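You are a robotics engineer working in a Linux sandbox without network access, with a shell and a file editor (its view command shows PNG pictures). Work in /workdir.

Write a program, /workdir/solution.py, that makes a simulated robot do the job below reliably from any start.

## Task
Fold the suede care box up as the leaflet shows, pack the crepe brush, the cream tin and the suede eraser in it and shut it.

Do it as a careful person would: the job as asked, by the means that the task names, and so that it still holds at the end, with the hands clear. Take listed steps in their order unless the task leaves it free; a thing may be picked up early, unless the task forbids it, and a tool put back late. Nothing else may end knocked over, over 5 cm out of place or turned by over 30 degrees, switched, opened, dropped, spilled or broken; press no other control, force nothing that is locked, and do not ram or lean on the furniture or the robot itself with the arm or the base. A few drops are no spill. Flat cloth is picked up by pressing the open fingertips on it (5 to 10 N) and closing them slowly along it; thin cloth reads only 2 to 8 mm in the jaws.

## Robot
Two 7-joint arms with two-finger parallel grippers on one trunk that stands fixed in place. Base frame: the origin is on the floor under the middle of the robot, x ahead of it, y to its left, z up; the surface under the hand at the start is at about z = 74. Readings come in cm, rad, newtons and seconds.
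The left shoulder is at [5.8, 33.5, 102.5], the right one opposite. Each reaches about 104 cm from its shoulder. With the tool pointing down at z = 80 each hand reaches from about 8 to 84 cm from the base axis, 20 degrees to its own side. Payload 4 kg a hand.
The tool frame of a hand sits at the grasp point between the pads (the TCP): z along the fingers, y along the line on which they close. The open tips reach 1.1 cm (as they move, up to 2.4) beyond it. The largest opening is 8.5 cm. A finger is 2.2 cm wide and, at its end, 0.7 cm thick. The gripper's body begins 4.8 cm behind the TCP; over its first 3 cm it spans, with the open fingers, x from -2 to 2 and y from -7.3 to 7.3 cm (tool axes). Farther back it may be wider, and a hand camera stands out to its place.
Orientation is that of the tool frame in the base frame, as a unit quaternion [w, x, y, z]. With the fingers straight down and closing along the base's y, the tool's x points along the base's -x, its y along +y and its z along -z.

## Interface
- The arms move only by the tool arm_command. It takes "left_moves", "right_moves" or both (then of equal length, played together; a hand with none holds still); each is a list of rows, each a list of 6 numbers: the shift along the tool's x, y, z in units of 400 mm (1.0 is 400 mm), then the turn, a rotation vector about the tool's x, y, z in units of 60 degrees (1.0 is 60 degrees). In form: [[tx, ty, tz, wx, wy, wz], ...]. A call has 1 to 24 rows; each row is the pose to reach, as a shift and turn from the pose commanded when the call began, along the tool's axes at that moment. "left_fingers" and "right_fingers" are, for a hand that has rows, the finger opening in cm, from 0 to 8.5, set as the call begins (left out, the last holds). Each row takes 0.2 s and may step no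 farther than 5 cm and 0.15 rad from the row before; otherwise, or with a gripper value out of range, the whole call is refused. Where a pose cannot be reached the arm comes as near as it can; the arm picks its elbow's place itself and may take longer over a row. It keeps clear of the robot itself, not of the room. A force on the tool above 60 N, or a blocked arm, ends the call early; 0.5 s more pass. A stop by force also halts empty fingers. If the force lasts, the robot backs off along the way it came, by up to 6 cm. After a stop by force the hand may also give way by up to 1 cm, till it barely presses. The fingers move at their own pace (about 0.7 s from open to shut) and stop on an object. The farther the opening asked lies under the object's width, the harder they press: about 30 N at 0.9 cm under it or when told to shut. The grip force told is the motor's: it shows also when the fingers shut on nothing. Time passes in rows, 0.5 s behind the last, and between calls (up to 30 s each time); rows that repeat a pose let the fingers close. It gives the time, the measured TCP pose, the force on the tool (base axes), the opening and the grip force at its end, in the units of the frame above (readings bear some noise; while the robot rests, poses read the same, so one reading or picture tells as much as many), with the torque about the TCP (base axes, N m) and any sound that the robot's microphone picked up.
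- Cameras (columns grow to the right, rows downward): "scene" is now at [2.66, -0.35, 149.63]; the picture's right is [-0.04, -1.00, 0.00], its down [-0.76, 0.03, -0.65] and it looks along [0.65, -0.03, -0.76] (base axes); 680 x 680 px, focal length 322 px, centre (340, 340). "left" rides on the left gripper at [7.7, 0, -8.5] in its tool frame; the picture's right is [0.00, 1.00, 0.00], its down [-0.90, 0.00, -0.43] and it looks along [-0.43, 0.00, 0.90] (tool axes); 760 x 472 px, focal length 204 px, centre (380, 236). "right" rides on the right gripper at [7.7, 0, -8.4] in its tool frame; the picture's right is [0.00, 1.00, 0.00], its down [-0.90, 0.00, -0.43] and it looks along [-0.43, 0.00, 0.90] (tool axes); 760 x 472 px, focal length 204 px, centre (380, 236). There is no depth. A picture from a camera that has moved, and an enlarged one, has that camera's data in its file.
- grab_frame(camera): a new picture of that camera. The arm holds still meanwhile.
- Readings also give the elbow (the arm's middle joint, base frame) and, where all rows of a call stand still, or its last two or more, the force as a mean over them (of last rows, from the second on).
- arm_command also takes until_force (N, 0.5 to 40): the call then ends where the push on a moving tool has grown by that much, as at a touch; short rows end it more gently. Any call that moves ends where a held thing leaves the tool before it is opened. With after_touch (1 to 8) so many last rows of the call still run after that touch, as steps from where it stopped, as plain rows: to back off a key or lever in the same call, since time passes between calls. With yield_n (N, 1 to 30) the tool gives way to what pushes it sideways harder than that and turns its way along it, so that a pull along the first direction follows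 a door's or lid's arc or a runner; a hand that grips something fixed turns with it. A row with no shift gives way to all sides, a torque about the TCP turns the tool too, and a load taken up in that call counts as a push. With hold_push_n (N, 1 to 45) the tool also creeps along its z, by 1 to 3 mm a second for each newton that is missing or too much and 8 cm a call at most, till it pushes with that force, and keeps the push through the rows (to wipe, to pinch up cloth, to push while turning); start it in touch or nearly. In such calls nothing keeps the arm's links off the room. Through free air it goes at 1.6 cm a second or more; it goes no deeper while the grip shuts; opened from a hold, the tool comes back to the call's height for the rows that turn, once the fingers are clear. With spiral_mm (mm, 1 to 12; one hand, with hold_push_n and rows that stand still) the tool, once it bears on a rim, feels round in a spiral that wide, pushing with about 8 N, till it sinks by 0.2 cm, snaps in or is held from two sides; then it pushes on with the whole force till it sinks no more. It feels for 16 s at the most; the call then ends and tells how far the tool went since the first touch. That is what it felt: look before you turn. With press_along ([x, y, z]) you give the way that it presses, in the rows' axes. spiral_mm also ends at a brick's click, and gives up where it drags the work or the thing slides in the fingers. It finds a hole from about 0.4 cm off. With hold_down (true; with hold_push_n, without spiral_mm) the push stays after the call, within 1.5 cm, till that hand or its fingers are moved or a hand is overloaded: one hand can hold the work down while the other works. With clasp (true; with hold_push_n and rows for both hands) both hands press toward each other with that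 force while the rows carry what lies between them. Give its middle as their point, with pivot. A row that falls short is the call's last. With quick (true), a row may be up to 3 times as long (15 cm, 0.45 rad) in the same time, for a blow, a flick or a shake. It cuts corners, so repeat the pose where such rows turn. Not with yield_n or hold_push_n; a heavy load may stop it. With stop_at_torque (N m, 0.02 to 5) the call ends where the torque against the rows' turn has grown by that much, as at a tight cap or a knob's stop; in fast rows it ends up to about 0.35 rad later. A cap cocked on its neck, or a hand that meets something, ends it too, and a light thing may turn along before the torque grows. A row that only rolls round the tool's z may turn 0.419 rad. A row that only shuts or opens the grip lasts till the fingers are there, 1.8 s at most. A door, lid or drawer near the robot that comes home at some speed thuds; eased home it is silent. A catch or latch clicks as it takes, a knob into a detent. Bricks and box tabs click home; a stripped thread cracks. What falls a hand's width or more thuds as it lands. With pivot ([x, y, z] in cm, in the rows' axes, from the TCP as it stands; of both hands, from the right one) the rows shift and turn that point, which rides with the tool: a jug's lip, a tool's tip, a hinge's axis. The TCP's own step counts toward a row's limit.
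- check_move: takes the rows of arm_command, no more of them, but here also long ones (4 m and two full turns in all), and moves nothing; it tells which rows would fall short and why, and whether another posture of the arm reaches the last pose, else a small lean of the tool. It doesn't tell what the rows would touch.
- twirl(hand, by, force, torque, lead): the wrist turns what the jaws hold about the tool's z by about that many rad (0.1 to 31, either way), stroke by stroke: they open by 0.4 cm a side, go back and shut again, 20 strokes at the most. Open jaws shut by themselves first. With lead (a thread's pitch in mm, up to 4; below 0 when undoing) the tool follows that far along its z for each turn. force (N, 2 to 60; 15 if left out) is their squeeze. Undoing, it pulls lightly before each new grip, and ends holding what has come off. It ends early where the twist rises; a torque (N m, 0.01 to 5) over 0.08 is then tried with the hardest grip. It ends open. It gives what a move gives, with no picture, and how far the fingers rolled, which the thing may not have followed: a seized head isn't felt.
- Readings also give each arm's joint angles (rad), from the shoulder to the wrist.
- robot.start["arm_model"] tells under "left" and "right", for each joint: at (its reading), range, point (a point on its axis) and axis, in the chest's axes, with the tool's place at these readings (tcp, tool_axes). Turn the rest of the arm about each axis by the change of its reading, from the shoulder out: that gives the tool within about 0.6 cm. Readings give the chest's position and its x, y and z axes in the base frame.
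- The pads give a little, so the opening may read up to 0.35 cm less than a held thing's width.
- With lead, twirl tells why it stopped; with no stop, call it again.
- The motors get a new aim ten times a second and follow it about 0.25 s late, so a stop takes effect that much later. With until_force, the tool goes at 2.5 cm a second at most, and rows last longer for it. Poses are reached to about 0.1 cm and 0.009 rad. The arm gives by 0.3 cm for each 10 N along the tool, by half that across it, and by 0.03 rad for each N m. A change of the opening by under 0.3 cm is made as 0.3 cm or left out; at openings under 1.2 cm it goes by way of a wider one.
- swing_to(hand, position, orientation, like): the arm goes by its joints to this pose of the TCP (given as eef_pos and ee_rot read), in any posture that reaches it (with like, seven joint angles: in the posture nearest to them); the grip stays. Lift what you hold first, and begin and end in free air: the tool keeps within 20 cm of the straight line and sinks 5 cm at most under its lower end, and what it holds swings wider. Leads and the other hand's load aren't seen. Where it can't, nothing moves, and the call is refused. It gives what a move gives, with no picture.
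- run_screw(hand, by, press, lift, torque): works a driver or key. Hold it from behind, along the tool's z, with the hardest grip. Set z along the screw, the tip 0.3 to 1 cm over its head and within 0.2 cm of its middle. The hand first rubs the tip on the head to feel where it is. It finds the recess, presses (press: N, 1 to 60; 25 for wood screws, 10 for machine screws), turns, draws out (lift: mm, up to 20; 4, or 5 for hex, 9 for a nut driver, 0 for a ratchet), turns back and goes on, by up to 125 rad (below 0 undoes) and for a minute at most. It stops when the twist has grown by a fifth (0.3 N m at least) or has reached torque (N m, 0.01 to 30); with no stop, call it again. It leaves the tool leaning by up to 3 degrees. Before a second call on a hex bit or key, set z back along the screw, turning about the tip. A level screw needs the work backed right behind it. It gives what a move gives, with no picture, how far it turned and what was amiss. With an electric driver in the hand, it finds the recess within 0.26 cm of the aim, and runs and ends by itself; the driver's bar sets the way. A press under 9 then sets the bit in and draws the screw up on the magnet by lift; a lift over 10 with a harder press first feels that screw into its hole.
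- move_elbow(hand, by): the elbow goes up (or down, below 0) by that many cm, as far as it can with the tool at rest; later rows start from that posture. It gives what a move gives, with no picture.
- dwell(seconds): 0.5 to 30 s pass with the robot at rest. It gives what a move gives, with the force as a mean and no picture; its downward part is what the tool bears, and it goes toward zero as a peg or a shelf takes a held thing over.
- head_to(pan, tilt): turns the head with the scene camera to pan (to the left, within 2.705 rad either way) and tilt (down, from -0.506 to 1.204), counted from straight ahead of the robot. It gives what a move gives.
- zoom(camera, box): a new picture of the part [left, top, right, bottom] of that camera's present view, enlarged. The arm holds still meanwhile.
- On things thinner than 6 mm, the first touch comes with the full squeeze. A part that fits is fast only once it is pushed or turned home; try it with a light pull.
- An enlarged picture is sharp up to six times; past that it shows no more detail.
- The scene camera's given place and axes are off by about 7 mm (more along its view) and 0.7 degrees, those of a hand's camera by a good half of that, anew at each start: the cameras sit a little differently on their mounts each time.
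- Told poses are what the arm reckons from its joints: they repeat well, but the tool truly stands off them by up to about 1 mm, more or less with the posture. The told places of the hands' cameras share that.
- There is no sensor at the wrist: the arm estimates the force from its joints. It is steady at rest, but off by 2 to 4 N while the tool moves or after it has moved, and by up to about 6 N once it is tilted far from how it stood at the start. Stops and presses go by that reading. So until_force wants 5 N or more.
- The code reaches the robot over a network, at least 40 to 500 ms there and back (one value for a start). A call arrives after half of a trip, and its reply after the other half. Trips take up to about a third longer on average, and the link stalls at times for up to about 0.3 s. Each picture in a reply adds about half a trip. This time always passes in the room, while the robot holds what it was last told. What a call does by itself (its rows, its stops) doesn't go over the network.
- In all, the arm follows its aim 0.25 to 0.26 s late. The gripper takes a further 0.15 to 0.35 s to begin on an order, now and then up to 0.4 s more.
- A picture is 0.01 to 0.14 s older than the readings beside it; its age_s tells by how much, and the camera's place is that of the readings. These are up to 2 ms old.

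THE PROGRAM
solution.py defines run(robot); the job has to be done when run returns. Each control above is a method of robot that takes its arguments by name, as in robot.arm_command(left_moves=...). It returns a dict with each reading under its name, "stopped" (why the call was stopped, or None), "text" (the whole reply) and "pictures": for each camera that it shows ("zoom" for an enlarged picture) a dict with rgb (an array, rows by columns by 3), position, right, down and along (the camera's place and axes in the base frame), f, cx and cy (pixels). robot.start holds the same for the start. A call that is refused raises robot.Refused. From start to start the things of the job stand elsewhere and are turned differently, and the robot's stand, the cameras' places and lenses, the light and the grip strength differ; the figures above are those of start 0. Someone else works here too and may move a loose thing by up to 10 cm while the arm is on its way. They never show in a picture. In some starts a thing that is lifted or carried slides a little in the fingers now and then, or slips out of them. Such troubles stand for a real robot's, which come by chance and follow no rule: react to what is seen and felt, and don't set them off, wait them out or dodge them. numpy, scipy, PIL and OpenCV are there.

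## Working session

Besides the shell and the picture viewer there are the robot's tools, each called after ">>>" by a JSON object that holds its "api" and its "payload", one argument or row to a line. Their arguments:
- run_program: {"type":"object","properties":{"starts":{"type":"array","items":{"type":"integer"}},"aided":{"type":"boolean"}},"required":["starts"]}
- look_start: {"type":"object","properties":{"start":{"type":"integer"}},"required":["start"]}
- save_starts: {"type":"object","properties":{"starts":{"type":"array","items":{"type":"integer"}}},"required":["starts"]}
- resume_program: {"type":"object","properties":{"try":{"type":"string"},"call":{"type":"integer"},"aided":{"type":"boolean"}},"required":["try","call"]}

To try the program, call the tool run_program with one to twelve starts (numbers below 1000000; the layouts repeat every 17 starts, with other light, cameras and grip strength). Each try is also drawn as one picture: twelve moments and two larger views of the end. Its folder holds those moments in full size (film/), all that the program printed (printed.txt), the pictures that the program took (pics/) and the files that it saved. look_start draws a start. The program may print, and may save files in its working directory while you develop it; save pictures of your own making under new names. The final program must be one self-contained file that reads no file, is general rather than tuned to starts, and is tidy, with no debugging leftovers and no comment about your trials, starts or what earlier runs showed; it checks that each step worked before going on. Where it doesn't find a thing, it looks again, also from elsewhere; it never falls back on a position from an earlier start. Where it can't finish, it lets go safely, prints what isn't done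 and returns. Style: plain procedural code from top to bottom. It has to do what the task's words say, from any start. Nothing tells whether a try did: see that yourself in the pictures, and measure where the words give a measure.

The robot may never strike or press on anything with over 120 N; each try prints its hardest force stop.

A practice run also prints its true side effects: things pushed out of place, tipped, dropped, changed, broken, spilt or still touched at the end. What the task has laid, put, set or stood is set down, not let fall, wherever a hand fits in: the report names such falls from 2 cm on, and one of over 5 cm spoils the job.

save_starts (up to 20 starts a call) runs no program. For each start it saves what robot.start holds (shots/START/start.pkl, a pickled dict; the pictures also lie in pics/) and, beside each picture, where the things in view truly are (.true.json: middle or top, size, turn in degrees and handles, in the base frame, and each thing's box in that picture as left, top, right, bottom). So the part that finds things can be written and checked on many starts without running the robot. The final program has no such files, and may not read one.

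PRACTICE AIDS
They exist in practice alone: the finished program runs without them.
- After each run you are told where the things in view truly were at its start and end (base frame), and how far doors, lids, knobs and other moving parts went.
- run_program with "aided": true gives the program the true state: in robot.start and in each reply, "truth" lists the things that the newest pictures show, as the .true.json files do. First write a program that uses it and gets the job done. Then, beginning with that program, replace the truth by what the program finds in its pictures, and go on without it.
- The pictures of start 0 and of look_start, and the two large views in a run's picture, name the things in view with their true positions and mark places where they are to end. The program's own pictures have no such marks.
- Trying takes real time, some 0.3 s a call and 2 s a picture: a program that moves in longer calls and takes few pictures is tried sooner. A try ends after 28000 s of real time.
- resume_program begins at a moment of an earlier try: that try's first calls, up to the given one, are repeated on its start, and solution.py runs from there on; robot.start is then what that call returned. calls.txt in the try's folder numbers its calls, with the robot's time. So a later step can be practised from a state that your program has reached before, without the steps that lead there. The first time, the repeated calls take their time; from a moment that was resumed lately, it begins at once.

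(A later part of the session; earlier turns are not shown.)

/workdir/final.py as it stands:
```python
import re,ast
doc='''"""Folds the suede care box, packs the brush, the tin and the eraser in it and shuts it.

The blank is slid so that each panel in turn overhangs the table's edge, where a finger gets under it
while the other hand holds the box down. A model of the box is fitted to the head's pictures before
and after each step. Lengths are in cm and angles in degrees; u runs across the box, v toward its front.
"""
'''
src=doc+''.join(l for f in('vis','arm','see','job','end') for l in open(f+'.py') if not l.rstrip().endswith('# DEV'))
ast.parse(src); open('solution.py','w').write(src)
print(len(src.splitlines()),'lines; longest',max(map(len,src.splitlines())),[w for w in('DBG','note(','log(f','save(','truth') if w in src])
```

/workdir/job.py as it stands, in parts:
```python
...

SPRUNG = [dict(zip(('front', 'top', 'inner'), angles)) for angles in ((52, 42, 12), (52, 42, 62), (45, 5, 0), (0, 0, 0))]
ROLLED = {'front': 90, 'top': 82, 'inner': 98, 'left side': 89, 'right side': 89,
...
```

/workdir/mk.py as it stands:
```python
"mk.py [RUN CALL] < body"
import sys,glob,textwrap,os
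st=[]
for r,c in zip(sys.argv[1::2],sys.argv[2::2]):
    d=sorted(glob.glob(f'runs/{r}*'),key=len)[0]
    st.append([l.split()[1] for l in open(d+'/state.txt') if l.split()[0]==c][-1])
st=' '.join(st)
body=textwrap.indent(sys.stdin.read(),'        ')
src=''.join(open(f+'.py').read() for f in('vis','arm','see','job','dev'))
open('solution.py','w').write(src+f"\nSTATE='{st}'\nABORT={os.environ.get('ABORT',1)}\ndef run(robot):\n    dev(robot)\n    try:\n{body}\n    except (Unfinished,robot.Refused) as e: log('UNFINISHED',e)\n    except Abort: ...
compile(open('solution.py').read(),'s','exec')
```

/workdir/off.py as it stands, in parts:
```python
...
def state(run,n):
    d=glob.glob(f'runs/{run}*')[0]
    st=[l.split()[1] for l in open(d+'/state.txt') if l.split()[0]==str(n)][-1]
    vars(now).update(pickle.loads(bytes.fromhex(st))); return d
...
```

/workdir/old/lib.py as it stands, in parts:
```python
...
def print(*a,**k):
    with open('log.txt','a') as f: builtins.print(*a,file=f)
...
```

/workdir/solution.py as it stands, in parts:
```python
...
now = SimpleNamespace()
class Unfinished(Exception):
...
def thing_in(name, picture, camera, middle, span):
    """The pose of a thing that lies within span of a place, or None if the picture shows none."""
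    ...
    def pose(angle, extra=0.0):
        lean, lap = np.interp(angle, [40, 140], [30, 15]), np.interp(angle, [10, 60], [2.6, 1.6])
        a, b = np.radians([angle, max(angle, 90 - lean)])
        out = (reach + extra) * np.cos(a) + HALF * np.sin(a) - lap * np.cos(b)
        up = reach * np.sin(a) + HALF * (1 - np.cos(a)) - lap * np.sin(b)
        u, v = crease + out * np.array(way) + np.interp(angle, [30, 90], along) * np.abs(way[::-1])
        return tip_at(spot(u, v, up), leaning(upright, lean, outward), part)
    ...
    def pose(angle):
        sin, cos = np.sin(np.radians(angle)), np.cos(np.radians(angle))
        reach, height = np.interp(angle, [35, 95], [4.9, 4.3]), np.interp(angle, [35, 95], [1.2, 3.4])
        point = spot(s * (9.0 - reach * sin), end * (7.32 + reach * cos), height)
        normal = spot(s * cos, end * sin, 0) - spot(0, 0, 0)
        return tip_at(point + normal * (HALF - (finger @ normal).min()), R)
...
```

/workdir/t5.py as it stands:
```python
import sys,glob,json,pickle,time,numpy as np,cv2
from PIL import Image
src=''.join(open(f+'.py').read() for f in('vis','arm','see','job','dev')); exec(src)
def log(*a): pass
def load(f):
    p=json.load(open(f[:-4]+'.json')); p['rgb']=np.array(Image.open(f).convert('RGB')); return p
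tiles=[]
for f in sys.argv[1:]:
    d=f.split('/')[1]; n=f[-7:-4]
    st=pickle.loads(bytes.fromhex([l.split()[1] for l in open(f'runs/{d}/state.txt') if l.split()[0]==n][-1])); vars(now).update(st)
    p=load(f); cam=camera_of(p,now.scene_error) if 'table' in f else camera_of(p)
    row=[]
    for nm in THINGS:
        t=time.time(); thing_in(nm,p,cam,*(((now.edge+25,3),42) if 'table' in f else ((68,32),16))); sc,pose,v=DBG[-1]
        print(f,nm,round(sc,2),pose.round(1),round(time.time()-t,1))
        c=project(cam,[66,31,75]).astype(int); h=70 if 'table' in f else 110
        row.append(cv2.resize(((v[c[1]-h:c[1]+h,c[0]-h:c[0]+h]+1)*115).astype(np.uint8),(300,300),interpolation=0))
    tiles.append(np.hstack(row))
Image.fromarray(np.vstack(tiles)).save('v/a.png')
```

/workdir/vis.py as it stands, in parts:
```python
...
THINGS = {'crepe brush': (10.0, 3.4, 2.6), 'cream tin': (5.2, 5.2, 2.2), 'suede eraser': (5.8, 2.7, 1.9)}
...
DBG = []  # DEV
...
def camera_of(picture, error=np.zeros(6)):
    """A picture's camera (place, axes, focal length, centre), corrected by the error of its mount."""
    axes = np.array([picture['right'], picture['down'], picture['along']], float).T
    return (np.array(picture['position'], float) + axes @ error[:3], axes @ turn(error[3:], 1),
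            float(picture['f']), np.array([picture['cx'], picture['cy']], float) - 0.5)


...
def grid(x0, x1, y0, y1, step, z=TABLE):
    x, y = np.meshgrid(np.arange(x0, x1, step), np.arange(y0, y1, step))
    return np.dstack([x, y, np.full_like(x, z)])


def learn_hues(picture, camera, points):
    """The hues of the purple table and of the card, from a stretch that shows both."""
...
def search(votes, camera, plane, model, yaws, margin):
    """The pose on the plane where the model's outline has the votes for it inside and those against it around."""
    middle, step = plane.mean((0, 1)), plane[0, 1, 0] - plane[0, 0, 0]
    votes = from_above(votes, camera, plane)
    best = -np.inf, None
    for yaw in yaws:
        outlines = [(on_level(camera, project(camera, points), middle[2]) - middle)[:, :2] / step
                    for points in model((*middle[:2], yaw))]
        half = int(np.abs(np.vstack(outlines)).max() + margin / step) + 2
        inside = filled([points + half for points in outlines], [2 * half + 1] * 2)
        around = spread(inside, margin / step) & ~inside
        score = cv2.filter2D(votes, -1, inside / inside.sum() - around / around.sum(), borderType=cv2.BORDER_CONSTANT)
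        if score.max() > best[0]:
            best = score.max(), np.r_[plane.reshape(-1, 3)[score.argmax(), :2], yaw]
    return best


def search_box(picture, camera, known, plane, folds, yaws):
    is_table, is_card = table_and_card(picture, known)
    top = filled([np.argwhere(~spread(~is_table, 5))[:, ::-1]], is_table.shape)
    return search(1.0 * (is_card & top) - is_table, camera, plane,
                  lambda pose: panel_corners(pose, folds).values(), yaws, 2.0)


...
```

View /workdir/v/a.png

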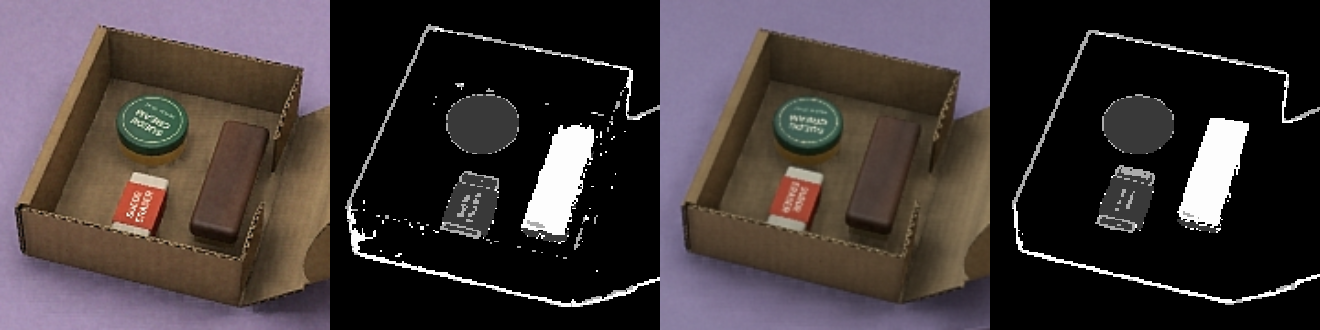

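```bash
cd /workdir && sed -i 's/borderType=cv2.BORDER_CONSTANT/borderType=cv2.BORDER_REPLICATE/' vis.py && cat > t11.py <<'E'
exec(open('t5.py').read().split("tiles=[]")[0])
from multiprocessing import Pool
def one(f):
    d=f.split('/')[1]; n=f[-7:-4]
    st=pickle.loads(bytes.fromhex([l.split()[1] for l in open(f'runs/{d}/state.txt') if l.split()[0]==n][-1])); vars(now).update(st)
    p=load(f); cam=camera_of(p,now.scene_error); r=[]
    for nm in THINGS: thing_in(nm,p,cam,(now.edge+25,3),42); r.append(DBG.pop()[0])
    return r
R=np.array(Pool(6).map(one,sorted(glob.glob('runs/05[678]*/table*.png')+glob.glob('runs/060*/table*.png')))); print(len(R),R.min(0),np.median(R,0))
def two(s):
    st=pickle.load(open(f'shots/{s}/start.pkl','rb')); p=st['pictures']['scene']
    T=json.load(open(glob.glob(f'shots/{s}/**/*scene*.true.json',recursive=True)[0])); T=T if isinstance(T,list) else T.get('things',T); t=[t for t in T if t['name']=='suede care box'][0]
    k=learn_hues(p,camera_of(p),grid(50,82,-55,15,.5)); m,pose=search_box(p,camera_of(p),k,grid(15,115,-75,45,1.),{},range(-180,180,3))
    return s,round(float(m),2),round(float(np.linalg.norm(pose[:2]-t['centre'][:2])),1),round((t['yaw']-pose[2])%360-180)
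print(Pool(6).map(two,range(17)))
E
python3 t11.py; python3 final.py; python3 -m pyflakes solution.py 2>&1 | head; awk 'length>120{print FILENAME":"FNR": "length}' solution.py; python3 - <<'E'
import ast,re
s=open('/workdir/solution.py').read()
for n in ast.parse(s).body:
    names=[n.name] if hasattr(n,'name') else [t.id for t in getattr(n,'targets',[]) if hasattr(t,'id')]
    for k in names:
        if len(re.findall(r'\b'+k+r'\b',s))<2: print('unused',k)
E
```

```text
122 [1.38 1.43 1.47] [1.51 1.78 1.63]
[(0, 1.82, 0.8, -1), (1, 1.75, 1.6, 1), (2, 1.74, 0.6, -1), (3, 1.77, 0.4, 0), (4, 1.49, 1.2, 1), (5, 1.67, 1.1, -2), (6, 1.68, 0.6, -1), (7, 1.74, 1.1, 0), (8, 1.73, 0.7, 1), (9, 1.8, 2.3, -1), (10, 1.77, 0.9, -2), (11, 1.43, 1.7, -1), (12, 1.74, 1.5, -1), (13, 1.79, 1.3, -2), (14, 1.73, 2.8, 1), (15, 1.79, 0.9, 1), (16, 1.5, 1.4, 0)]
1051 lines; longest 121 []
python3.13: No module named pyflakes
solution.py:721: 121
unused run
```

```bash
cd /workdir && python3 - <<'E'
s=open('job.py').read()
s=s.replace("""SPRUNG = [dict(zip(('front', 'top', 'inner'), angles)) for angles in ((52, 42, 12), (52, 42, 62), (45, 5, 0), (0, 0, 0))]""","""SPRUNG = [{'front': front, 'top': top, 'inner': inner}
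          for front, top, inner in ((52, 42, 12), (52, 42, 62), (45, 5, 0), (0, 0, 0))]""")
open('job.py','w').write(s)
E
mkdir -p old/v6 && cp vis.py arm.py see.py job.py dev.py end.py old/v6/; ABORT=0 python3 mk.py <<< "steps()"
```

```text
(no output)
```

>>> {"api": "run_program", "payload": {
  "starts": [34,35,37,38,39,40,41,42,44,45,46,47]
}}

```text
start 34: the program ran to its end; ended at 1328 s after 474 calls; force stops 0; side effects: none; picture: runs/061_start34/film.png
truly, at the start (base frame, cm): suede care box middle [64.2, -14.9, 74.1], turned 179.0 degrees; crepe brush middle [79.6, 18.8, 75.3], turned 26.0 degrees; suede care box inside top [64.2, -15.0, 74.3], turned 179.0 degrees; cream tin middle [74.6, 9.2, 75.1], turned 177.0 degrees; suede eraser middle [63.7, 20.8, 74.9], turned -138.0 degrees; suede care box right side middle [52.9, -14.7, 74.1], turned to -0.0 degrees (shut 90.0, open 0.0); suede care box right back ear middle [52.8, -24.9, 74.1], turned to 0.0 degrees (shut 90.0, open 0.0); suede care box right front ear middle [53.1, -4.5, 74.1], turned to -0.0 degrees (shut 90.0, open 0.0); suede care box back wall middle [64.0, -25.1, 74.1], turned to -0.0 degrees (shut 90.0, open 0.0); suede care box right lid wing middle [53.7, -35.0, 74.1], turned to 0.0 degrees (shut 90.0, open 0.0); suede care box front wall middle [64.3, -4.6, 74.1], turned to -0.0 degrees (shut 90.0, open 0.0); suede care box lid middle [63.9, -34.8, 74.1], turned to 0.0 degrees (shut 90.0, open 0.0); suede care box wall top middle [64.3, -1.7, 74.1], turned to -0.0 degrees (shut 90.0, open 0.0); suede care box inner wall middle [64.4, 1.1, 74.1], turned to -0.0 degrees (shut 90.0, open 0.0); suede care box left side middle [75.4, -15.0, 74.1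], turned to -0.0 degrees (shut 90.0, open 0.0); suede care box left back ear middle [75.2, -25.2, 74.1], turned to 0.0 degrees (shut 90.0, open 0.0)
truly, at the end (base frame, cm): suede care box middle [56.7, -10.9, 74.1], turned 155.0 degrees; suede eraser middle [54.1, -8.4, 75.2], turned 155.0 degrees
truly, parts that move: suede care box right side turns from 90 (shut) to 0 (open) degrees: -0 at the start, -0 to 147 on the way, 91 at the end; suede care box right back ear turns from 90 (shut) to 0 (open) degrees: 0 at the start, -28.8 to 154.1 on the way, 90.5 at the end; suede care box right front ear turns from 90 (shut) to 0 (open) degrees: -0 at the start, -28.9 to 140.7 on the way, 89.6 at the end; suede care box back wall turns from 90 (shut) to 0 (open) degrees: -0 at the start, -1 to 90.5 on the way, 87.7 at the end; suede care box right lid wing turns from 90 (shut) to 0 (open) degrees: 0 at the start, 0 to 149.6 on the way, 89.4 at the end; suede care box front wall turns from 90 (shut) to 0 (open) degrees: -0 at the start, -0 to 90.8 on the way, 89.5 at the end; suede care box lid turns from 90 (shut) to 0 (open) degrees: 0 at the start, -0.9 to 94 on the way, 94 at the end; suede care box wall top turns from 90 (shut) to 0 (open) degrees: -0 at the start, -0 to 98.3 on the way, 92.8 at the end

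start 35: the program ran to its end; ended at 1280 s after 476 calls; force stops 0; side effects: none; picture: runs/061_start35/film.png
truly, at the start (base frame, cm): suede care box middle [62.3, -25.4, 74.1], turned 178.0 degrees; crepe brush middle [73.0, 2.0, 75.3], turned -142.0 degrees; suede care box inside top [62.3, -25.6, 74.3], turned 178.0 degrees; cream tin middle [87.2, 11.2, 75.1], turned -35.0 degrees; suede eraser middle [53.3, -1.1, 74.9], turned -130.0 degrees; suede care box right back ear middle [50.8, -35.2, 74.1], turned to 0.0 degrees (shut 90.0, open 0.0); suede care box right lid wing middle [51.5, -45.3, 74.1], turned to 0.0 degrees (shut 90.0, open 0.0); suede care box back wall middle [62.0, -35.6, 74.1], turned to -0.0 degrees (shut 90.0, open 0.0); suede care box lid middle [61.6, -45.3, 74.1], turned to 0.0 degrees (shut 90.0, open 0.0); suede care box right side middle [51.1, -25.0, 74.1], turned to -0.0 degrees (shut 90.0, open 0.0); suede care box lid flap middle [61.3, -54.6, 74.1], turned to 0.0 degrees (shut 90.0, open 0.0); suede care box left back ear middle [73.2, -36.0, 74.1], turned to 0.0 degrees (shut 90.0, open 0.0); suede care box left lid wing middle [71.7, -46.0, 74.1], turned to 0.0 degrees (shut 90.0, open 0.0); suede care box right front ear middle [51.5, -14.8, 74.1], turned to -0.0 degrees (shut 90.0, open 0.0); suede care box left side middle [73.5, -25.8, 74.1], turned to -0.0 degrees (shut 90.0, open 0.0); suede care box front wall middle [62.7, -15.2, 74.1], turned to -0.0 degrees (shut 90.0, open 0.0)
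truly, at the end (base frame, cm): suede care box middle [56.5, -22.9, 74.1], turned 155.0 degrees; crepe brush middle [55.8, -27.3, 75.6], turned 156.0 degrees; suede care box inside top [56.4, -23.1, 74.3], turned 155.0 degrees; cream tin middle [60.9, -22.3, 75.4], turned -16.0 degrees; suede eraser middle [53.0, -20.1, 75.2], turned -24.0 degrees; suede care box right back ear middle [48.2, -27.2, 76.7], turned to 89.5 degrees (shut 90.0, open 0.0); suede care box back wall middle [53.2, -30.0, 76.7], turned to 88.5 degrees (shut 90.0, open 0.0); suede care box lid middle [56.2, -23.5, 78.9], turned to 94.1 degrees (shut 90.0, open 0.0); suede care box right lid wing middle [48.9, -19.9, 77.0], turned to 89.6 degrees (shut 90.0, open 0.0); suede care box right side middle [48.7, -19.3, 76.7], turned to 90.7 degrees (shut 90.0, open 0.0)
truly, parts that move: suede care box right back ear turns from 90 (shut) to 0 (open) degrees: 0 at the start, -25.5 to 149.5 on the way, 89.5 at the end; suede care box right lid wing turns from 90 (shut) to 0 (open) degrees: 0 at the start, 0 to 149.9 on the way, 89.6 at the end; suede care box back wall turns from 90 (shut) to 0 (open) degrees: -0 at the start, -0.7 to 90.5 on the way, 88.5 at the end; suede care box lid turns from 90 (shut) to 0 (open) degrees: 0 at the start, -0.9 to 94.1 on the way, 94.1 at the end; suede care box right side turns from 90 (shut) to 0 (open) degrees: -0 at the start, -0 to 145.3 on the way, 90.7 at the end; suede care box lid flap turns from 90 (shut) to 0 (open) degrees: 0 at the start, 0 to 115 on the way, 85.8 at the end; suede care box left back ear turns from 90 (shut) to 0 (open) degrees: 0 at the start, -27.9 to 161.7 on the way, 93.5 at the end; suede care box left lid wing turns from 90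 (shut) to 0 (open) degrees: 0 at the start, 0 to 145.3 on the way, 88 at the end

start 37: the program ran to its end; ended at 1420 s after 477 calls; force stops 0; side effects: none; picture: runs/061_start37/film.png
truly, at the start (base frame, cm): suede care box middle [63.2, -21.4, 74.1], turned 168.0 degrees; crepe brush middle [49.4, 13.2, 75.3], turned -159.0 degrees; suede care box inside top [63.2, -21.5, 74.3], turned 168.0 degrees; cream tin middle [62.3, 4.0, 75.1], turned 90.0 degrees; suede eraser middle [51.6, 1.5, 74.9], turned -59.0 degrees; suede care box right back ear middle [50.2, -29.0, 74.1], turned to 0.0 degrees (shut 90.0, open 0.0); suede care box right side middle [52.3, -19.0, 74.1], turned to -0.0 degrees (shut 90.0, open 0.0); suede care box right lid wing middle [49.1, -39.0, 74.1], turned to 0.0 degrees (shut 90.0, open 0.0); suede care box back wall middle [61.1, -31.4, 74.1], turned to -0.0 degrees (shut 90.0, open 0.0); suede care box lid middle [59.1, -40.8, 74.1], turned to 0.0 degrees (shut 90.0, open 0.0); suede care box right front ear middle [54.4, -9.0, 74.1], turned to -0.0 degrees (shut 90.0, open 0.0); suede care box lid flap middle [57.1, -49.9, 74.1], turned to 0.0 degrees (shut 90.0, open 0.0); suede care box inner wall middle [66.6, -5.8, 74.1], turned to -0.0 degrees (shut 90.0, open 0.0); suede care box front wall middle [65.4, -11.4, 74.1], turned to -0.0 degrees (shut 90.0, open 0.0); suede care box left back ear middle [72.1, -33.7, 74.1], turned to 0.0 degrees (shut 90.0, open 0.0); suede care box wall top middle [66.0, -8.5, 74.1], turned to -0.0 degrees (shut 90.0, open 0.0)
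truly, at the end (base frame, cm): suede care box middle [51.5, -20.7, 74.1], turned 155.0 degrees; crepe brush middle [50.8, -25.1, 75.6], turned 156.0 degrees; suede eraser middle [48.6, -18.1, 75.2], turned -24.0 degrees; suede care box back wall middle [48.2, -27.7, 76.7], turned to 87.9 degrees (shut 90.0, open 0.0); suede care box right back ear middle [43.2, -24.8, 76.7], turned to 91.6 degrees (shut 90.0, open 0.0); suede care box lid middle [51.2, -21.3, 79.0], turned to 94.3 degrees (shut 90.0, open 0.0); suede care box right lid wing middle [43.8, -17.6, 77.0], turned to 89.8 degrees (shut 90.0, open 0.0); suede care box right side middle [43.6, -17.1, 76.7], turned to 90.4 degrees (shut 90.0, open 0.0); suede care box left lid wing middle [58.8, -24.5, 77.0], turned to 88.1 degrees (shut 90.0, open 0.0); suede care box left side middle [59.3, -24.3, 76.7], turned to 90.0 degrees (shut 90.0, open 0.0)
truly, parts that move: suede care box right back ear turns from 90 (shut) to 0 (open) degrees: 0 at the start, -27.9 to 156.4 on the way, 91.6 at the end; suede care box right side turns from 90 (shut) to 0 (open) degrees: -0 at the start, -0 to 146.5 on the way, 90.4 at the end; suede care box right lid wing turns from 90 (shut) to 0 (open) degrees: 0 at the start, 0 to 150.2 on the way, 89.8 at the end; suede care box back wall turns from 90 (shut) to 0 (open) degrees: -0 at the start, -0.5 to 90.6 on the way, 87.9 at the end; suede care box lid turns from 90 (shut) to 0 (open) degrees: 0 at the start, -0.7 to 94.3 on the way, 94.3 at the end; suede care box right front ear turns from 90 (shut) to 0 (open) degrees: -0 at the start, -27.9 to 142 on the way, 89.6 at the end; suede care box lid flap turns from 90 (shut) to 0 (open) degrees: 0 at the start, 0 to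 116.5 on the way, 85.5 at the end; suede care box inner wall turns from 90 (shut) to 0 (open) degrees: -0 at the start, -0 to 108.8 on the way, 89 at the end

start 38: the program ran to its end; ended at 1337 s after 516 calls; force stops 0; side effects: none; picture: runs/061_start38/film.png
truly, at the start (base frame, cm): suede care box middle [62.0, -8.6, 74.1], turned 157.0 degrees; crepe brush middle [89.0, 11.1, 75.3], turned 163.0 degrees; suede care box inside top [61.9, -8.8, 74.3], turned 157.0 degrees; cream tin middle [68.4, 25.2, 75.1], turned 178.0 degrees; suede eraser middle [54.0, 20.5, 74.9], turned 46.0 degrees; suede care box right back ear middle [47.7, -13.6, 74.1], turned to 0.0 degrees (shut 90.0, open 0.0); suede care box right lid wing middle [44.7, -23.2, 74.1], turned to 0.0 degrees (shut 90.0, open 0.0); suede care box right front ear middle [55.8, 5.2, 74.1], turned to -0.0 degrees (shut 90.0, open 0.0); suede care box right side middle [51.7, -4.2, 74.1], turned to -0.0 degrees (shut 90.0, open 0.0); suede care box back wall middle [58.0, -18.0, 74.1], turned to -0.0 degrees (shut 90.0, open 0.0); suede care box lid middle [54.2, -27.0, 74.1], turned to -0.0 degrees (shut 90.0, open 0.0); suede care box inner wall middle [68.3, 6.0, 74.1], turned to -0.0 degrees (shut 90.0, open 0.0); suede care box wall top middle [67.2, 3.4, 74.1], turned to -0.0 degrees (shut 90.0, open 0.0); suede care box lid flap middle [50.5, -35.5, 74.1], turned to 0.0 degrees (shut 90.0, open 0.0); suede care box front wall middle [66.1, 0.8, 74.1], turned to -0.0 degrees (shut 90.0, open 0.0); suede care box left lid wing middle [63.4, -31.3, 74.1], turned to 0.0 degrees (shut 90.0, open 0.0)
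truly, at the end (base frame, cm): suede care box middle [61.6, -11.0, 74.1], turned 155.0 degrees; suede eraser middle [58.6, -8.0, 75.2], turned -25.0 degrees
truly, parts that move: suede care box right back ear turns from 90 (shut) to 0 (open) degrees: 0 at the start, -27.9 to 160.4 on the way, 91.7 at the end; suede care box right lid wing turns from 90 (shut) to 0 (open) degrees: 0 at the start, 0 to 145.4 on the way, 88.1 at the end; suede care box right front ear turns from 90 (shut) to 0 (open) degrees: -0 at the start, -27.9 to 143.7 on the way, 89.6 at the end; suede care box right side turns from 90 (shut) to 0 (open) degrees: -0 at the start, -0 to 146.5 on the way, 90.4 at the end; suede care box back wall turns from 90 (shut) to 0 (open) degrees: -0 at the start, -1.4 to 90.5 on the way, 87.8 at the end; suede care box lid turns from 90 (shut) to 0 (open) degrees: -0 at the start, -1.5 to 93.6 on the way, 93.6 at the end; suede care box inner wall turns from 90 (shut) to 0 (open) degrees: -0 at the start, -0 to 109.3 on the way, 87.9 at the end; suede care box wall top turns from 90 (shut) to 0 (open) degrees: -0 at the start, -0 to 98.5 on the way, 91.3 at the end

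start 39: the program ran to its end; ended at 1311 s after 478 calls; force stops 0; side effects: none; picture: runs/061_start39/film.png
truly, at the start (base frame, cm): suede care box middle [69.9, -14.6, 74.1], turned 148.0 degrees; crepe brush middle [70.3, 25.2, 75.3], turned -11.0 degrees; suede care box inside top [69.8, -14.7, 74.3], turned 148.0 degrees; cream tin middle [54.0, 21.1, 75.1], turned -64.0 degrees; suede eraser middle [58.0, 2.9, 74.9], turned 80.0 degrees; suede care box right back ear middle [55.0, -17.3, 74.1], turned to 0.0 degrees (shut 90.0, open 0.0); suede care box right lid wing middle [50.6, -26.4, 74.1], turned to 0.0 degrees (shut 90.0, open 0.0); suede care box right side middle [60.3, -8.7, 74.1], turned to -0.0 degrees (shut 90.0, open 0.0); suede care box back wall middle [64.5, -23.3, 74.1], turned to -0.0 degrees (shut 90.0, open 0.0); suede care box lid middle [59.4, -31.5, 74.1], turned to 0.0 degrees (shut 90.0, open 0.0); suede care box lid flap middle [54.6, -39.4, 74.1], turned to 0.0 degrees (shut 90.0, open 0.0); suede care box right front ear middle [65.7, 0.1, 74.1], turned to -0.0 degrees (shut 90.0, open 0.0); suede care box left lid wing middle [67.9, -37.1, 74.1], turned to 0.0 degrees (shut 90.0, open 0.0); suede care box left back ear middle [74.1, -29.1, 74.1], turned to 0.0 degrees (shut 90.0, open 0.0); suede care box front wall middle [75.3, -5.8, 74.1], turned to -0.0 degrees (shut 90.0, open 0.0); suede care box left side middle [79.4, -20.4, 74.1], turned to -0.0 degrees (shut 90.0, open 0.0)
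truly, at the end (base frame, cm): suede care box middle [56.6, -18.4, 74.1], turned 155.0 degrees; cream tin middle [61.1, -17.7, 75.4], turned -45.0 degrees; suede eraser middle [53.6, -15.6, 75.2], turned 156.0 degrees; suede care box right back ear middle [48.3, -22.5, 76.7], turned to 91.3 degrees (shut 90.0, open 0.0); suede care box back wall middle [53.4, -25.4, 76.7], turned to 88.8 degrees (shut 90.0, open 0.0)
truly, parts that move: suede care box right back ear turns from 90 (shut) to 0 (open) degrees: 0 at the start, -27.9 to 154.2 on the way, 91.3 at the end; suede care box right lid wing turns from 90 (shut) to 0 (open) degrees: 0 at the start, 0 to 149.2 on the way, 89.2 at the end; suede care box right side turns from 90 (shut) to 0 (open) degrees: -0 at the start, -0 to 146.6 on the way, 90.3 at the end; suede care box back wall turns from 90 (shut) to 0 (open) degrees: -0 at the start, -0.6 to 90.5 on the way, 88.8 at the end; suede care box lid turns from 90 (shut) to 0 (open) degrees: 0 at the start, -0.7 to 93.8 on the way, 93.8 at the end; suede care box lid flap turns from 90 (shut) to 0 (open) degrees: 0 at the start, 0 to 117.9 on the way, 86.1 at the end; suede care box right front ear turns from 90 (shut) to 0 (open) degrees: -0 at the start, -27.9 to 142.4 on the way, 89.6 at the end; suede care box left lid wing turns from 90 (shut) to 0 (open) degrees: 0 at the start, 0 to 144.7 on the way, 88 at the end

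start 40: the program ran to its end; ended at 1386 s after 507 calls; force stops 0; side effects: none; picture: runs/061_start40/film.png
truly, at the start (base frame, cm): suede care box middle [57.7, -1.5, 74.1], turned 167.0 degrees; crepe brush middle [74.8, 19.2, 75.3], turned -165.0 degrees; suede care box inside top [57.7, -1.6, 74.3], turned 167.0 degrees; cream tin middle [67.6, 29.5, 75.1], turned 36.0 degrees; suede eraser middle [82.0, -2.2, 74.9], turned 172.0 degrees; suede care box lid middle [53.3, -20.9, 74.1], turned to -0.0 degrees (shut 90.0, open 0.0); suede care box right lid wing middle [43.4, -19.0, 74.1], turned to 0.0 degrees (shut 90.0, open 0.0); suede care box lid flap middle [51.3, -29.9, 74.1], turned to 0.0 degrees (shut 90.0, open 0.0); suede care box back wall middle [55.5, -11.5, 74.1], turned to -0.0 degrees (shut 90.0, open 0.0); suede care box right back ear middle [44.5, -8.9, 74.1], turned to 0.0 degrees (shut 90.0, open 0.0); suede care box left lid wing middle [63.2, -23.5, 74.1], turned to 0.0 degrees (shut 90.0, open 0.0); suede care box left back ear middle [66.4, -13.9, 74.1], turned to 0.0 degrees (shut 90.0, open 0.0); suede care box right side middle [46.8, 1.0, 74.1], turned to -0.0 degrees (shut 90.0, open 0.0); suede care box left side middle [68.6, -3.9, 74.1], turned to -0.0 degrees (shut 90.0, open 0.0); suede care box right front ear middle [49.0, 11.0, 74.1], turned to -0.0 degrees (shut 90.0, open 0.0); suede care box inner wall middle [61.2, 14.1, 74.1], turned to -0.0 degrees (shut 90.0, open 0.0)
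truly, at the end (base frame, cm): suede care box middle [56.7, -16.6, 74.1], turned 155.0 degrees; suede eraser middle [54.1, -14.0, 75.2], turned 155.0 degrees; suede care box back wall middle [53.5, -23.7, 76.7], turned to 87.8 degrees (shut 90.0, open 0.0); suede care box right back ear middle [48.4, -20.8, 76.7], turned to 90.7 degrees (shut 90.0, open 0.0); pincushion middle [59.0, -76.0, 75.5], turned -90.0 degrees
truly, parts that move: suede care box lid turns from 90 (shut) to 0 (open) degrees: -0 at the start, -0.8 to 94.1 on the way, 94.1 at the end; suede care box right lid wing turns from 90 (shut) to 0 (open) degrees: 0 at the start, 0 to 147 on the way, 88 at the end; suede care box lid flap turns from 90 (shut) to 0 (open) degrees: 0 at the start, 0 to 118.2 on the way, 85.7 at the end; suede care box back wall turns from 90 (shut) to 0 (open) degrees: -0 at the start, -0.4 to 90.5 on the way, 87.8 at the end; suede care box right back ear turns from 90 (shut) to 0 (open) degrees: 0 at the start, -27.9 to 154 on the way, 90.7 at the end; suede care box left lid wing turns from 90 (shut) to 0 (open) degrees: 0 at the start, 0 to 149 on the way, 89 at the end; suede care box left back ear turns from 90 (shut) to 0 (open) degrees: 0 at the start, -46.4 to 156.7 on the way, 90.7 at the end; suede care box right side turns from 90 (shut) to 0 (open) degrees: -0 at the start, -0 to 146.7 on the way, 90.3 at the end

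start 41: the program ran to its end; ended at 1374 s after 488 calls; force stops 0; side effects: none; picture: runs/061_start41/film.png
truly, at the start (base frame, cm): suede care box middle [64.2, -6.2, 74.1], turned 165.0 degrees; crepe brush middle [90.8, 24.3, 75.3], turned 52.0 degrees; suede care box inside top [64.1, -6.4, 74.3], turned 165.0 degrees; cream tin middle [77.8, 16.7, 75.1], turned 68.0 degrees; suede eraser middle [67.9, 20.6, 74.9], turned 151.0 degrees; suede care box right back ear middle [50.7, -13.1, 74.1], turned to 0.0 degrees (shut 90.0, open 0.0); suede care box back wall middle [61.5, -16.1, 74.1], turned to -0.0 degrees (shut 90.0, open 0.0); suede care box right lid wing middle [49.1, -23.1, 74.1], turned to 0.0 degrees (shut 90.0, open 0.0); suede care box right side middle [53.3, -3.3, 74.1], turned to -0.0 degrees (shut 90.0, open 0.0); suede care box lid middle [58.9, -25.4, 74.1], turned to -0.0 degrees (shut 90.0, open 0.0); suede care box right front ear middle [56.0, 6.6, 74.1], turned to -0.0 degrees (shut 90.0, open 0.0); suede care box left back ear middle [72.3, -19.0, 74.1], turned to 0.0 degrees (shut 90.0, open 0.0); suede care box lid flap middle [56.5, -34.3, 74.1], turned to 0.0 degrees (shut 90.0, open 0.0); suede care box left lid wing middle [68.6, -28.4, 74.1], turned to 0.0 degrees (shut 90.0, open 0.0); suede care box front wall middle [66.8, 3.7, 74.1], turned to -0.0 degrees (shut 90.0, open 0.0); suede care box left side middle [75.0, -9.1, 74.1], turned to -0.0 degrees (shut 90.0, open 0.0)
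truly, at the end (base frame, cm): suede care box middle [61.7, -11.0, 74.1], turned 155.0 degrees; suede eraser middle [58.7, -8.4, 75.2], turned 155.0 degrees; pincushion middle [64.0, -71.0, 75.5], turned -90.0 degrees
truly, parts that move: suede care box right back ear turns from 90 (shut) to 0 (open) degrees: 0 at the start, -27.9 to 154.9 on the way, 90.2 at the end; suede care box back wall turns from 90 (shut) to 0 (open) degrees: -0 at the start, -1.4 to 90.5 on the way, 87.7 at the end; suede care box right lid wing turns from 90 (shut) to 0 (open) degrees: 0 at the start, 0 to 150 on the way, 89.6 at the end; suede care box right side turns from 90 (shut) to 0 (open) degrees: -0 at the start, -0 to 146.6 on the way, 89.9 at the end; suede care box lid turns from 90 (shut) to 0 (open) degrees: -0 at the start, -1.2 to 94.2 on the way, 94.2 at the end; suede care box right front ear turns from 90 (shut) to 0 (open) degrees: -0 at the start, -27.9 to 142.8 on the way, 89.6 at the end; suede care box left back ear turns from 90 (shut) to 0 (open) degrees: 0 at the start, -26.7 to 155.8 on the way, 92 at the end; suede care box lid flap turns from 90 (shut) to 0 (open) degrees: 0 at the start, 0 to 114.4 on the way, 85.5 at the end

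start 42: the program ran to its end; ended at 1400 s after 480 calls; force stops 0; side effects: none; picture: runs/061_start42/film.png
truly, at the start (base frame, cm): suede care box middle [66.2, -25.7, 74.1], turned 166.0 degrees; crepe brush middle [65.3, 2.9, 75.3], turned 103.0 degrees; suede care box inside top [66.2, -25.9, 74.3], turned 166.0 degrees; cream tin middle [51.8, 3.8, 75.1], turned -150.0 degrees; suede eraser middle [56.9, 15.4, 74.9], turned -91.0 degrees; suede care box right back ear middle [52.9, -32.8, 74.1], turned to 0.0 degrees (shut 90.0, open 0.0); suede care box right side middle [55.4, -23.0, 74.1], turned to -0.0 degrees (shut 90.0, open 0.0); suede care box back wall middle [63.7, -35.6, 74.1], turned to -0.0 degrees (shut 90.0, open 0.0); suede care box right lid wing middle [51.4, -42.9, 74.1], turned to 0.0 degrees (shut 90.0, open 0.0); suede care box lid middle [61.4, -45.0, 74.1], turned to 0.0 degrees (shut 90.0, open 0.0); suede care box right front ear middle [57.9, -13.0, 74.1], turned to -0.0 degrees (shut 90.0, open 0.0); suede care box left back ear middle [74.6, -38.3, 74.1], turned to 0.0 degrees (shut 90.0, open 0.0); suede care box front wall middle [68.7, -15.8, 74.1], turned to -0.0 degrees (shut 90.0, open 0.0); suede care box lid flap middle [59.1, -54.0, 74.1], turned to 0.0 degrees (shut 90.0, open 0.0); suede care box left lid wing middle [71.1, -47.8, 74.1], turned to 0.0 degrees (shut 90.0, open 0.0); suede care box left side middle [77.1, -28.4, 74.1], turned to -0.0 degrees (shut 90.0, open 0.0)
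truly, at the end (base frame, cm): suede care box middle [56.7, -18.0, 74.1], turned 155.0 degrees; suede eraser middle [53.4, -15.3, 75.2], turned -25.0 degrees; suede care box right back ear middle [48.4, -22.2, 76.7], turned to 90.6 degrees (shut 90.0, open 0.0); suede care box back wall middle [53.5, -25.0, 76.7], turned to 88.0 degrees (shut 90.0, open 0.0)
truly, parts that move: suede care box right back ear turns from 90 (shut) to 0 (open) degrees: 0 at the start, -28.7 to 152.3 on the way, 90.6 at the end; suede care box right side turns from 90 (shut) to 0 (open) degrees: -0 at the start, -0 to 147 on the way, 90.5 at the end; suede care box back wall turns from 90 (shut) to 0 (open) degrees: -0 at the start, -0.4 to 90.5 on the way, 88 at the end; suede care box right lid wing turns from 90 (shut) to 0 (open) degrees: 0 at the start, 0 to 149.9 on the way, 89.6 at the end; suede care box lid turns from 90 (shut) to 0 (open) degrees: 0 at the start, -0.7 to 94.1 on the way, 94.1 at the end; suede care box right front ear turns from 90 (shut) to 0 (open) degrees: -0 at the start, -28.8 to 143 on the way, 89.6 at the end; suede care box left back ear turns from 90 (shut) to 0 (open) degrees: 0 at the start, -27.9 to 161 on the way, 92.6 at the end; suede care box front wall turns from 90 (shut) to 0 (open) degrees: -0 at the start, -0 to 90.7 on the way, 89.4 at the end

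start 44: the program ran to its end; ended at 1266 s after 477 calls; force stops 0; side effects: none; picture: runs/061_start44/film.png
truly, at the start (base frame, cm): suede care box middle [64.3, -10.5, 74.1], turned 169.0 degrees; crepe brush middle [50.1, 14.1, 75.3], turned 157.0 degrees; suede care box inside top [64.3, -10.6, 74.3], turned 169.0 degrees; cream tin middle [64.6, 15.4, 75.1], turned 18.0 degrees; suede eraser middle [55.8, 27.2, 74.9], turned 47.0 degrees; suede care box right side middle [53.3, -8.3, 74.1], turned to -0.0 degrees (shut 90.0, open 0.0); suede care box right back ear middle [51.4, -18.3, 74.1], turned to 0.0 degrees (shut 90.0, open 0.0); suede care box right front ear middle [55.3, 1.7, 74.1], turned to -0.0 degrees (shut 90.0, open 0.0); suede care box back wall middle [62.3, -20.5, 74.1], turned to -0.0 degrees (shut 90.0, open 0.0); suede care box front wall middle [66.3, -0.4, 74.1], turned to -0.0 degrees (shut 90.0, open 0.0); suede care box right lid wing middle [50.5, -28.4, 74.1], turned to 0.0 degrees (shut 90.0, open 0.0); suede care box wall top middle [66.8, 2.4, 74.1], turned to -0.0 degrees (shut 90.0, open 0.0); suede care box lid middle [60.5, -30.0, 74.1], turned to 0.0 degrees (shut 90.0, open 0.0); suede care box inner wall middle [67.4, 5.2, 74.1], turned to -0.0 degrees (shut 90.0, open 0.0); suede care box left side middle [75.3, -12.6, 74.1], turned to -0.0 degrees (shut 90.0, open 0.0); suede care box left back ear middle [73.3, -22.6, 74.1], turned to 0.0 degrees (shut 90.0, open 0.0)
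truly, at the end (base frame, cm): suede care box middle [56.8, -10.9, 74.1], turned 155.0 degrees; suede eraser middle [54.2, -8.2, 75.2], turned -25.0 degrees; pincushion middle [59.0, -76.0, 75.5], turned -90.0 degrees
truly, parts that move: suede care box right side turns from 90 (shut) to 0 (open) degrees: -0 at the start, -0 to 146.1 on the way, 91.1 at the end; suede care box right back ear turns from 90 (shut) to 0 (open) degrees: 0 at the start, -27.9 to 155.3 on the way, 90.8 at the end; suede care box right front ear turns from 90 (shut) to 0 (open) degrees: -0 at the start, -27.9 to 142.8 on the way, 89.6 at the end; suede care box back wall turns from 90 (shut) to 0 (open) degrees: -0 at the start, -0.4 to 90.5 on the way, 87.8 at the end; suede care box front wall turns from 90 (shut) to 0 (open) degrees: -0 at the start, -0 to 90.5 on the way, 89.5 at the end; suede care box right lid wing turns from 90 (shut) to 0 (open) degrees: 0 at the start, 0 to 147.1 on the way, 88.1 at the end; suede care box wall top turns from 90 (shut) to 0 (open) degrees: -0 at the start, -0 to 98.3 on the way, 92.5 at the end; suede care box lid turns from 90 (shut) to 0 (open) degrees: 0 at the start, -0.9 to 94.2 on the way, 94.2 at the end

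start 45: the program ran to its end; ended at 1267 s after 466 calls; force stops 0; side effects: none; picture: runs/061_start45/film.png
truly, at the start (base frame, cm): suede care box middle [64.7, -22.1, 74.1], turned -157.0 degrees; crepe brush middle [86.1, 10.1, 75.3], turned 164.0 degrees; suede care box inside top [64.8, -22.2, 74.3], turned -157.0 degrees; cream tin middle [67.8, 19.2, 75.1], turned 83.0 degrees; suede eraser middle [62.5, 7.9, 74.9], turned -145.0 degrees; suede care box right side middle [54.4, -26.4, 74.1], turned to -0.0 degrees (shut 90.0, open 0.0); suede care box right front ear middle [50.4, -16.9, 74.1], turned to -0.0 degrees (shut 90.0, open 0.0); suede care box right back ear middle [58.3, -35.8, 74.1], turned to 0.0 degrees (shut 90.0, open 0.0); suede care box front wall middle [60.8, -12.7, 74.1], turned to -0.0 degrees (shut 90.0, open 0.0); suede care box wall top middle [59.7, -10.0, 74.1], turned to -0.0 degrees (shut 90.0, open 0.0); suede care box inner wall middle [58.6, -7.4, 74.1], turned to -0.0 degrees (shut 90.0, open 0.0); suede care box back wall middle [68.7, -31.5, 74.1], turned to -0.0 degrees (shut 90.0, open 0.0); suede care box right lid wing middle [63.2, -44.7, 74.1], turned to 0.0 degrees (shut 90.0, open 0.0); suede care box left side middle [75.1, -17.8, 74.1], turned to -0.0 degrees (shut 90.0, open 0.0); suede care box left front ear middle [71.1, -8.3, 74.1], turned to -0.0 degrees (shut 90.0, open 0.0); suede care box lid middle [72.4, -40.5, 74.1], turned to 0.0 degrees (shut 90.0, open 0.0)
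truly, at the end (base frame, cm): suede care box middle [61.8, -13.8, 74.1], turned 155.0 degrees; cream tin middle [65.7, -13.2, 75.4], turned 100.0 degrees; suede eraser middle [59.0, -11.1, 75.2], turned 156.0 degrees
truly, parts that move: suede care box right side turns from 90 (shut) to 0 (open) degrees: -0 at the start, -0 to 146.1 on the way, 90.7 at the end; suede care box right front ear turns from 90 (shut) to 0 (open) degrees: -0 at the start, -27.8 to 141 on the way, 89.6 at the end; suede care box right back ear turns from 90 (shut) to 0 (open) degrees: 0 at the start, -27.8 to 154.9 on the way, 91.6 at the end; suede care box front wall turns from 90 (shut) to 0 (open) degrees: -0 at the start, -0 to 91 on the way, 89.4 at the end; suede care box wall top turns from 90 (shut) to 0 (open) degrees: -0 at the start, -0 to 98.2 on the way, 88.4 at the end; suede care box inner wall turns from 90 (shut) to 0 (open) degrees: -0 at the start, -0 to 109.9 on the way, 90.8 at the end; suede care box back wall turns from 90 (shut) to 0 (open) degrees: -0 at the start, -1.3 to 90.6 on the way, 87.8 at the end; suede care box right lid wing turns from 90 (shut) to 0 (open) degrees: 0 at the start, 0 to 148.2 on the way, 88.7 at the end

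start 46: the program ran to its end; ended at 1412 s after 540 calls; force stops 1, the hardest at 62 N; side effects: none; picture: runs/061_start46/film.png
truly, at the start (base frame, cm): suede care box middle [64.5, 4.1, 74.1], turned 179.0 degrees; crepe brush middle [79.9, 33.8, 75.3], turned 84.0 degrees; suede care box inside top [64.5, 3.9, 74.3], turned 179.0 degrees; cream tin middle [71.2, 30.6, 75.1], turned 43.0 degrees; suede eraser middle [62.8, 28.5, 74.9], turned -54.0 degrees; suede care box inner wall middle [64.9, 20.1, 74.1], turned to -0.0 degrees (shut 90.0, open 0.0); suede care box right front ear middle [53.5, 14.6, 74.1], turned to -0.0 degrees (shut 90.0, open 0.0); suede care box right back ear middle [53.1, -5.8, 74.1], turned to 0.0 degrees (shut 90.0, open 0.0); suede care box wall top middle [64.8, 17.2, 74.1], turned to -0.0 degrees (shut 90.0, open 0.0); suede care box right side middle [53.3, 4.4, 74.1], turned to -0.0 degrees (shut 90.0, open 0.0); suede care box right lid wing middle [53.9, -15.9, 74.1], turned to 0.0 degrees (shut 90.0, open 0.0); suede care box front wall middle [64.7, 14.3, 74.1], turned to -0.0 degrees (shut 90.0, open 0.0); suede care box back wall middle [64.3, -6.1, 74.1], turned to -0.0 degrees (shut 90.0, open 0.0); suede care box lid middle [64.0, -15.8, 74.1], turned to 0.0 degrees (shut 90.0, open 0.0); suede care box left front ear middle [75.9, 14.1, 74.1], turned to -0.0 degrees (shut 90.0, open 0.0)
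truly, at the end (base frame, cm): suede care box middle [67.7, -0.1, 74.1], turned 158.0 degrees; crepe brush middle [66.9, -3.4, 75.6], turned 151.0 degrees; suede eraser middle [64.4, 1.8, 75.2], turned -27.0 degrees; suede care box right lid wing middle [55.1, -8.5, 85.4], turned to 75.8 degrees (shut 90.0, open 0.0); suede care box back wall middle [64.2, -8.9, 76.0], turned to 46.2 degrees (shut 90.0, open 0.0); suede care box inner wall middle [70.3, 6.4, 76.8], turned to 91.7 degrees (shut 90.0, open 0.0); suede care box wall top middle [70.4, 6.7, 79.3], turned to 87.5 degrees (shut 90.0, open 0.0); suede care box front wall middle [70.6, 7.0, 76.7], turned to 89.4 degrees (shut 90.0, open 0.0); suede care box lid middle [62.5, -13.2, 84.4], turned to 20.3 degrees (shut 90.0, open 0.0); suede care box left back ear middle [70.5, -8.9, 76.7], turned to 93.2 degrees (shut 90.0, open 0.0); suede care box left side middle [75.8, -3.3, 76.7], turned to 90.1 degrees (shut 90.0, open 0.0); suede care box lid flap middle [61.9, -14.7, 92.7], turned to 56.0 degrees (shut 90.0, open 0.0); suede care box left lid wing middle [70.8, -14.7, 85.5], turned to 88.4 degrees (shut 90.0, open 0.0); leaflet middle [98.9, -1.9, 87.3], turned -80.0 degrees; pincushion middle [64.0, -71.0, 75.5], turned -90.0 degrees
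truly, parts that move: suede care box inner wall turns from 90 (shut) to 0 (open) degrees: -0 at the start, -0 to 109.3 on the way, 91.7 at the end; suede care box right front ear turns from 90 (shut) to 0 (open) degrees: -0 at the start, -27.9 to 143 on the way, 89.6 at the end; suede care box right back ear turns from 90 (shut) to 0 (open) degrees: 0 at the start, -27.9 to 156.6 on the way, 93.3 at the end; suede care box wall top turns from 90 (shut) to 0 (open) degrees: -0 at the start, -0 to 98 on the way, 87.5 at the end; suede care box right side turns from 90 (shut) to 0 (open) degrees: -0 at the start, -0 to 146.7 on the way, 89 at the end; suede care box right lid wing turns from 90 (shut) to 0 (open) degrees: 0 at the start, 0 to 146.8 on the way, 75.8 at the end; suede care box front wall turns from 90 (shut) to 0 (open) degrees: -0 at the start, -0 to 91 on the way, 89.4 at the end; suede care box back wall turns from 90 (shut) to 0 (open) degrees: -0 at the start, -1.4 to 91.2 on the way, 46.2 at the end

start 47: the program ran to its end; ended at 1370 s after 476 calls; force stops 0; side effects: none; picture: runs/061_start47/film.png
truly, at the start (base frame, cm): suede care box middle [57.7, -23.8, 74.1], turned -179.0 degrees; crepe brush middle [55.0, 2.5, 75.3], turned 91.0 degrees; suede care box inside top [57.7, -24.0, 74.3], turned -179.0 degrees; cream tin middle [82.7, 5.9, 75.1], turned -2.0 degrees; suede eraser middle [64.2, 5.3, 74.9], turned -16.0 degrees; suede care box right back ear middle [46.7, -34.2, 74.1], turned to 0.0 degrees (shut 90.0, open 0.0); suede care box back wall middle [57.9, -34.0, 74.1], turned to -0.0 degrees (shut 90.0, open 0.0); suede care box right lid wing middle [47.9, -44.3, 74.1], turned to 0.0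 degrees (shut 90.0, open 0.0); suede care box lid middle [58.0, -43.7, 74.1], turned to 0.0 degrees (shut 90.0, open 0.0); suede care box right side middle [46.4, -24.0, 74.1], turned to -0.0 degrees (shut 90.0, open 0.0); suede care box left back ear middle [69.0, -33.8, 74.1], turned to 0.0 degrees (shut 90.0, open 0.0); suede care box lid flap middle [58.2, -53.0, 74.1], turned to 0.0 degrees (shut 90.0, open 0.0); suede care box left lid wing middle [68.2, -43.9, 74.1], turned to 0.0 degrees (shut 90.0, open 0.0); suede care box inner wall middle [57.4, -7.9, 74.1], turned to -0.0 degrees (shut 90.0, open 0.0); suede care box left side middle [68.9, -23.6, 74.1], turned to -0.0 degrees (shut 90.0, open 0.0); suede care box right front ear middle [46.3, -13.8, 74.1], turned to -0.0 degrees (shut 90.0, open 0.0)
truly, at the end (base frame, cm): suede care box middle [56.5, -21.7, 74.1], turned 155.0 degrees; suede eraser middle [53.8, -19.1, 75.2], turned -25.0 degrees; suede care box right back ear middle [48.2, -25.9, 76.7], turned to 90.5 degrees (shut 90.0, open 0.0); suede care box back wall middle [53.2, -28.7, 76.7], turned to 88.2 degrees (shut 90.0, open 0.0); suede care box lid middle [56.2, -22.3, 78.9], turned to 94.3 degrees (shut 90.0, open 0.0); suede care box right lid wing middle [48.8, -18.6, 77.0], turned to 89.1 degrees (shut 90.0, open 0.0); suede care box right side middle [48.7, -18.0, 76.7], turned to 90.9 degrees (shut 90.0, open 0.0)
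truly, parts that move: suede care box right back ear turns from 90 (shut) to 0 (open) degrees: 0 at the start, -27.6 to 153.2 on the way, 90.5 at the end; suede care box back wall turns from 90 (shut) to 0 (open) degrees: -0 at the start, -0.4 to 90.5 on the way, 88.2 at the end; suede care box right lid wing turns from 90 (shut) to 0 (open) degrees: 0 at the start, 0 to 149 on the way, 89.1 at the end; suede care box lid turns from 90 (shut) to 0 (open) degrees: 0 at the start, -0.7 to 94.3 on the way, 94.3 at the end; suede care box right side turns from 90 (shut) to 0 (open) degrees: -0 at the start, -0 to 146 on the way, 90.9 at the end; suede care box left back ear turns from 90 (shut) to 0 (open) degrees: 0 at the start, -27.9 to 162.8 on the way, 93.7 at the end; suede care box lid flap turns from 90 (shut) to 0 (open) degrees: 0 at the start, 0 to 115.3 on the way, 85.5 at the end; suede care box left lid wing turns from 90 (shut) to 0 (open) degrees: 0 at the start, 0 to 144.4 on the way, 88 at the end
```

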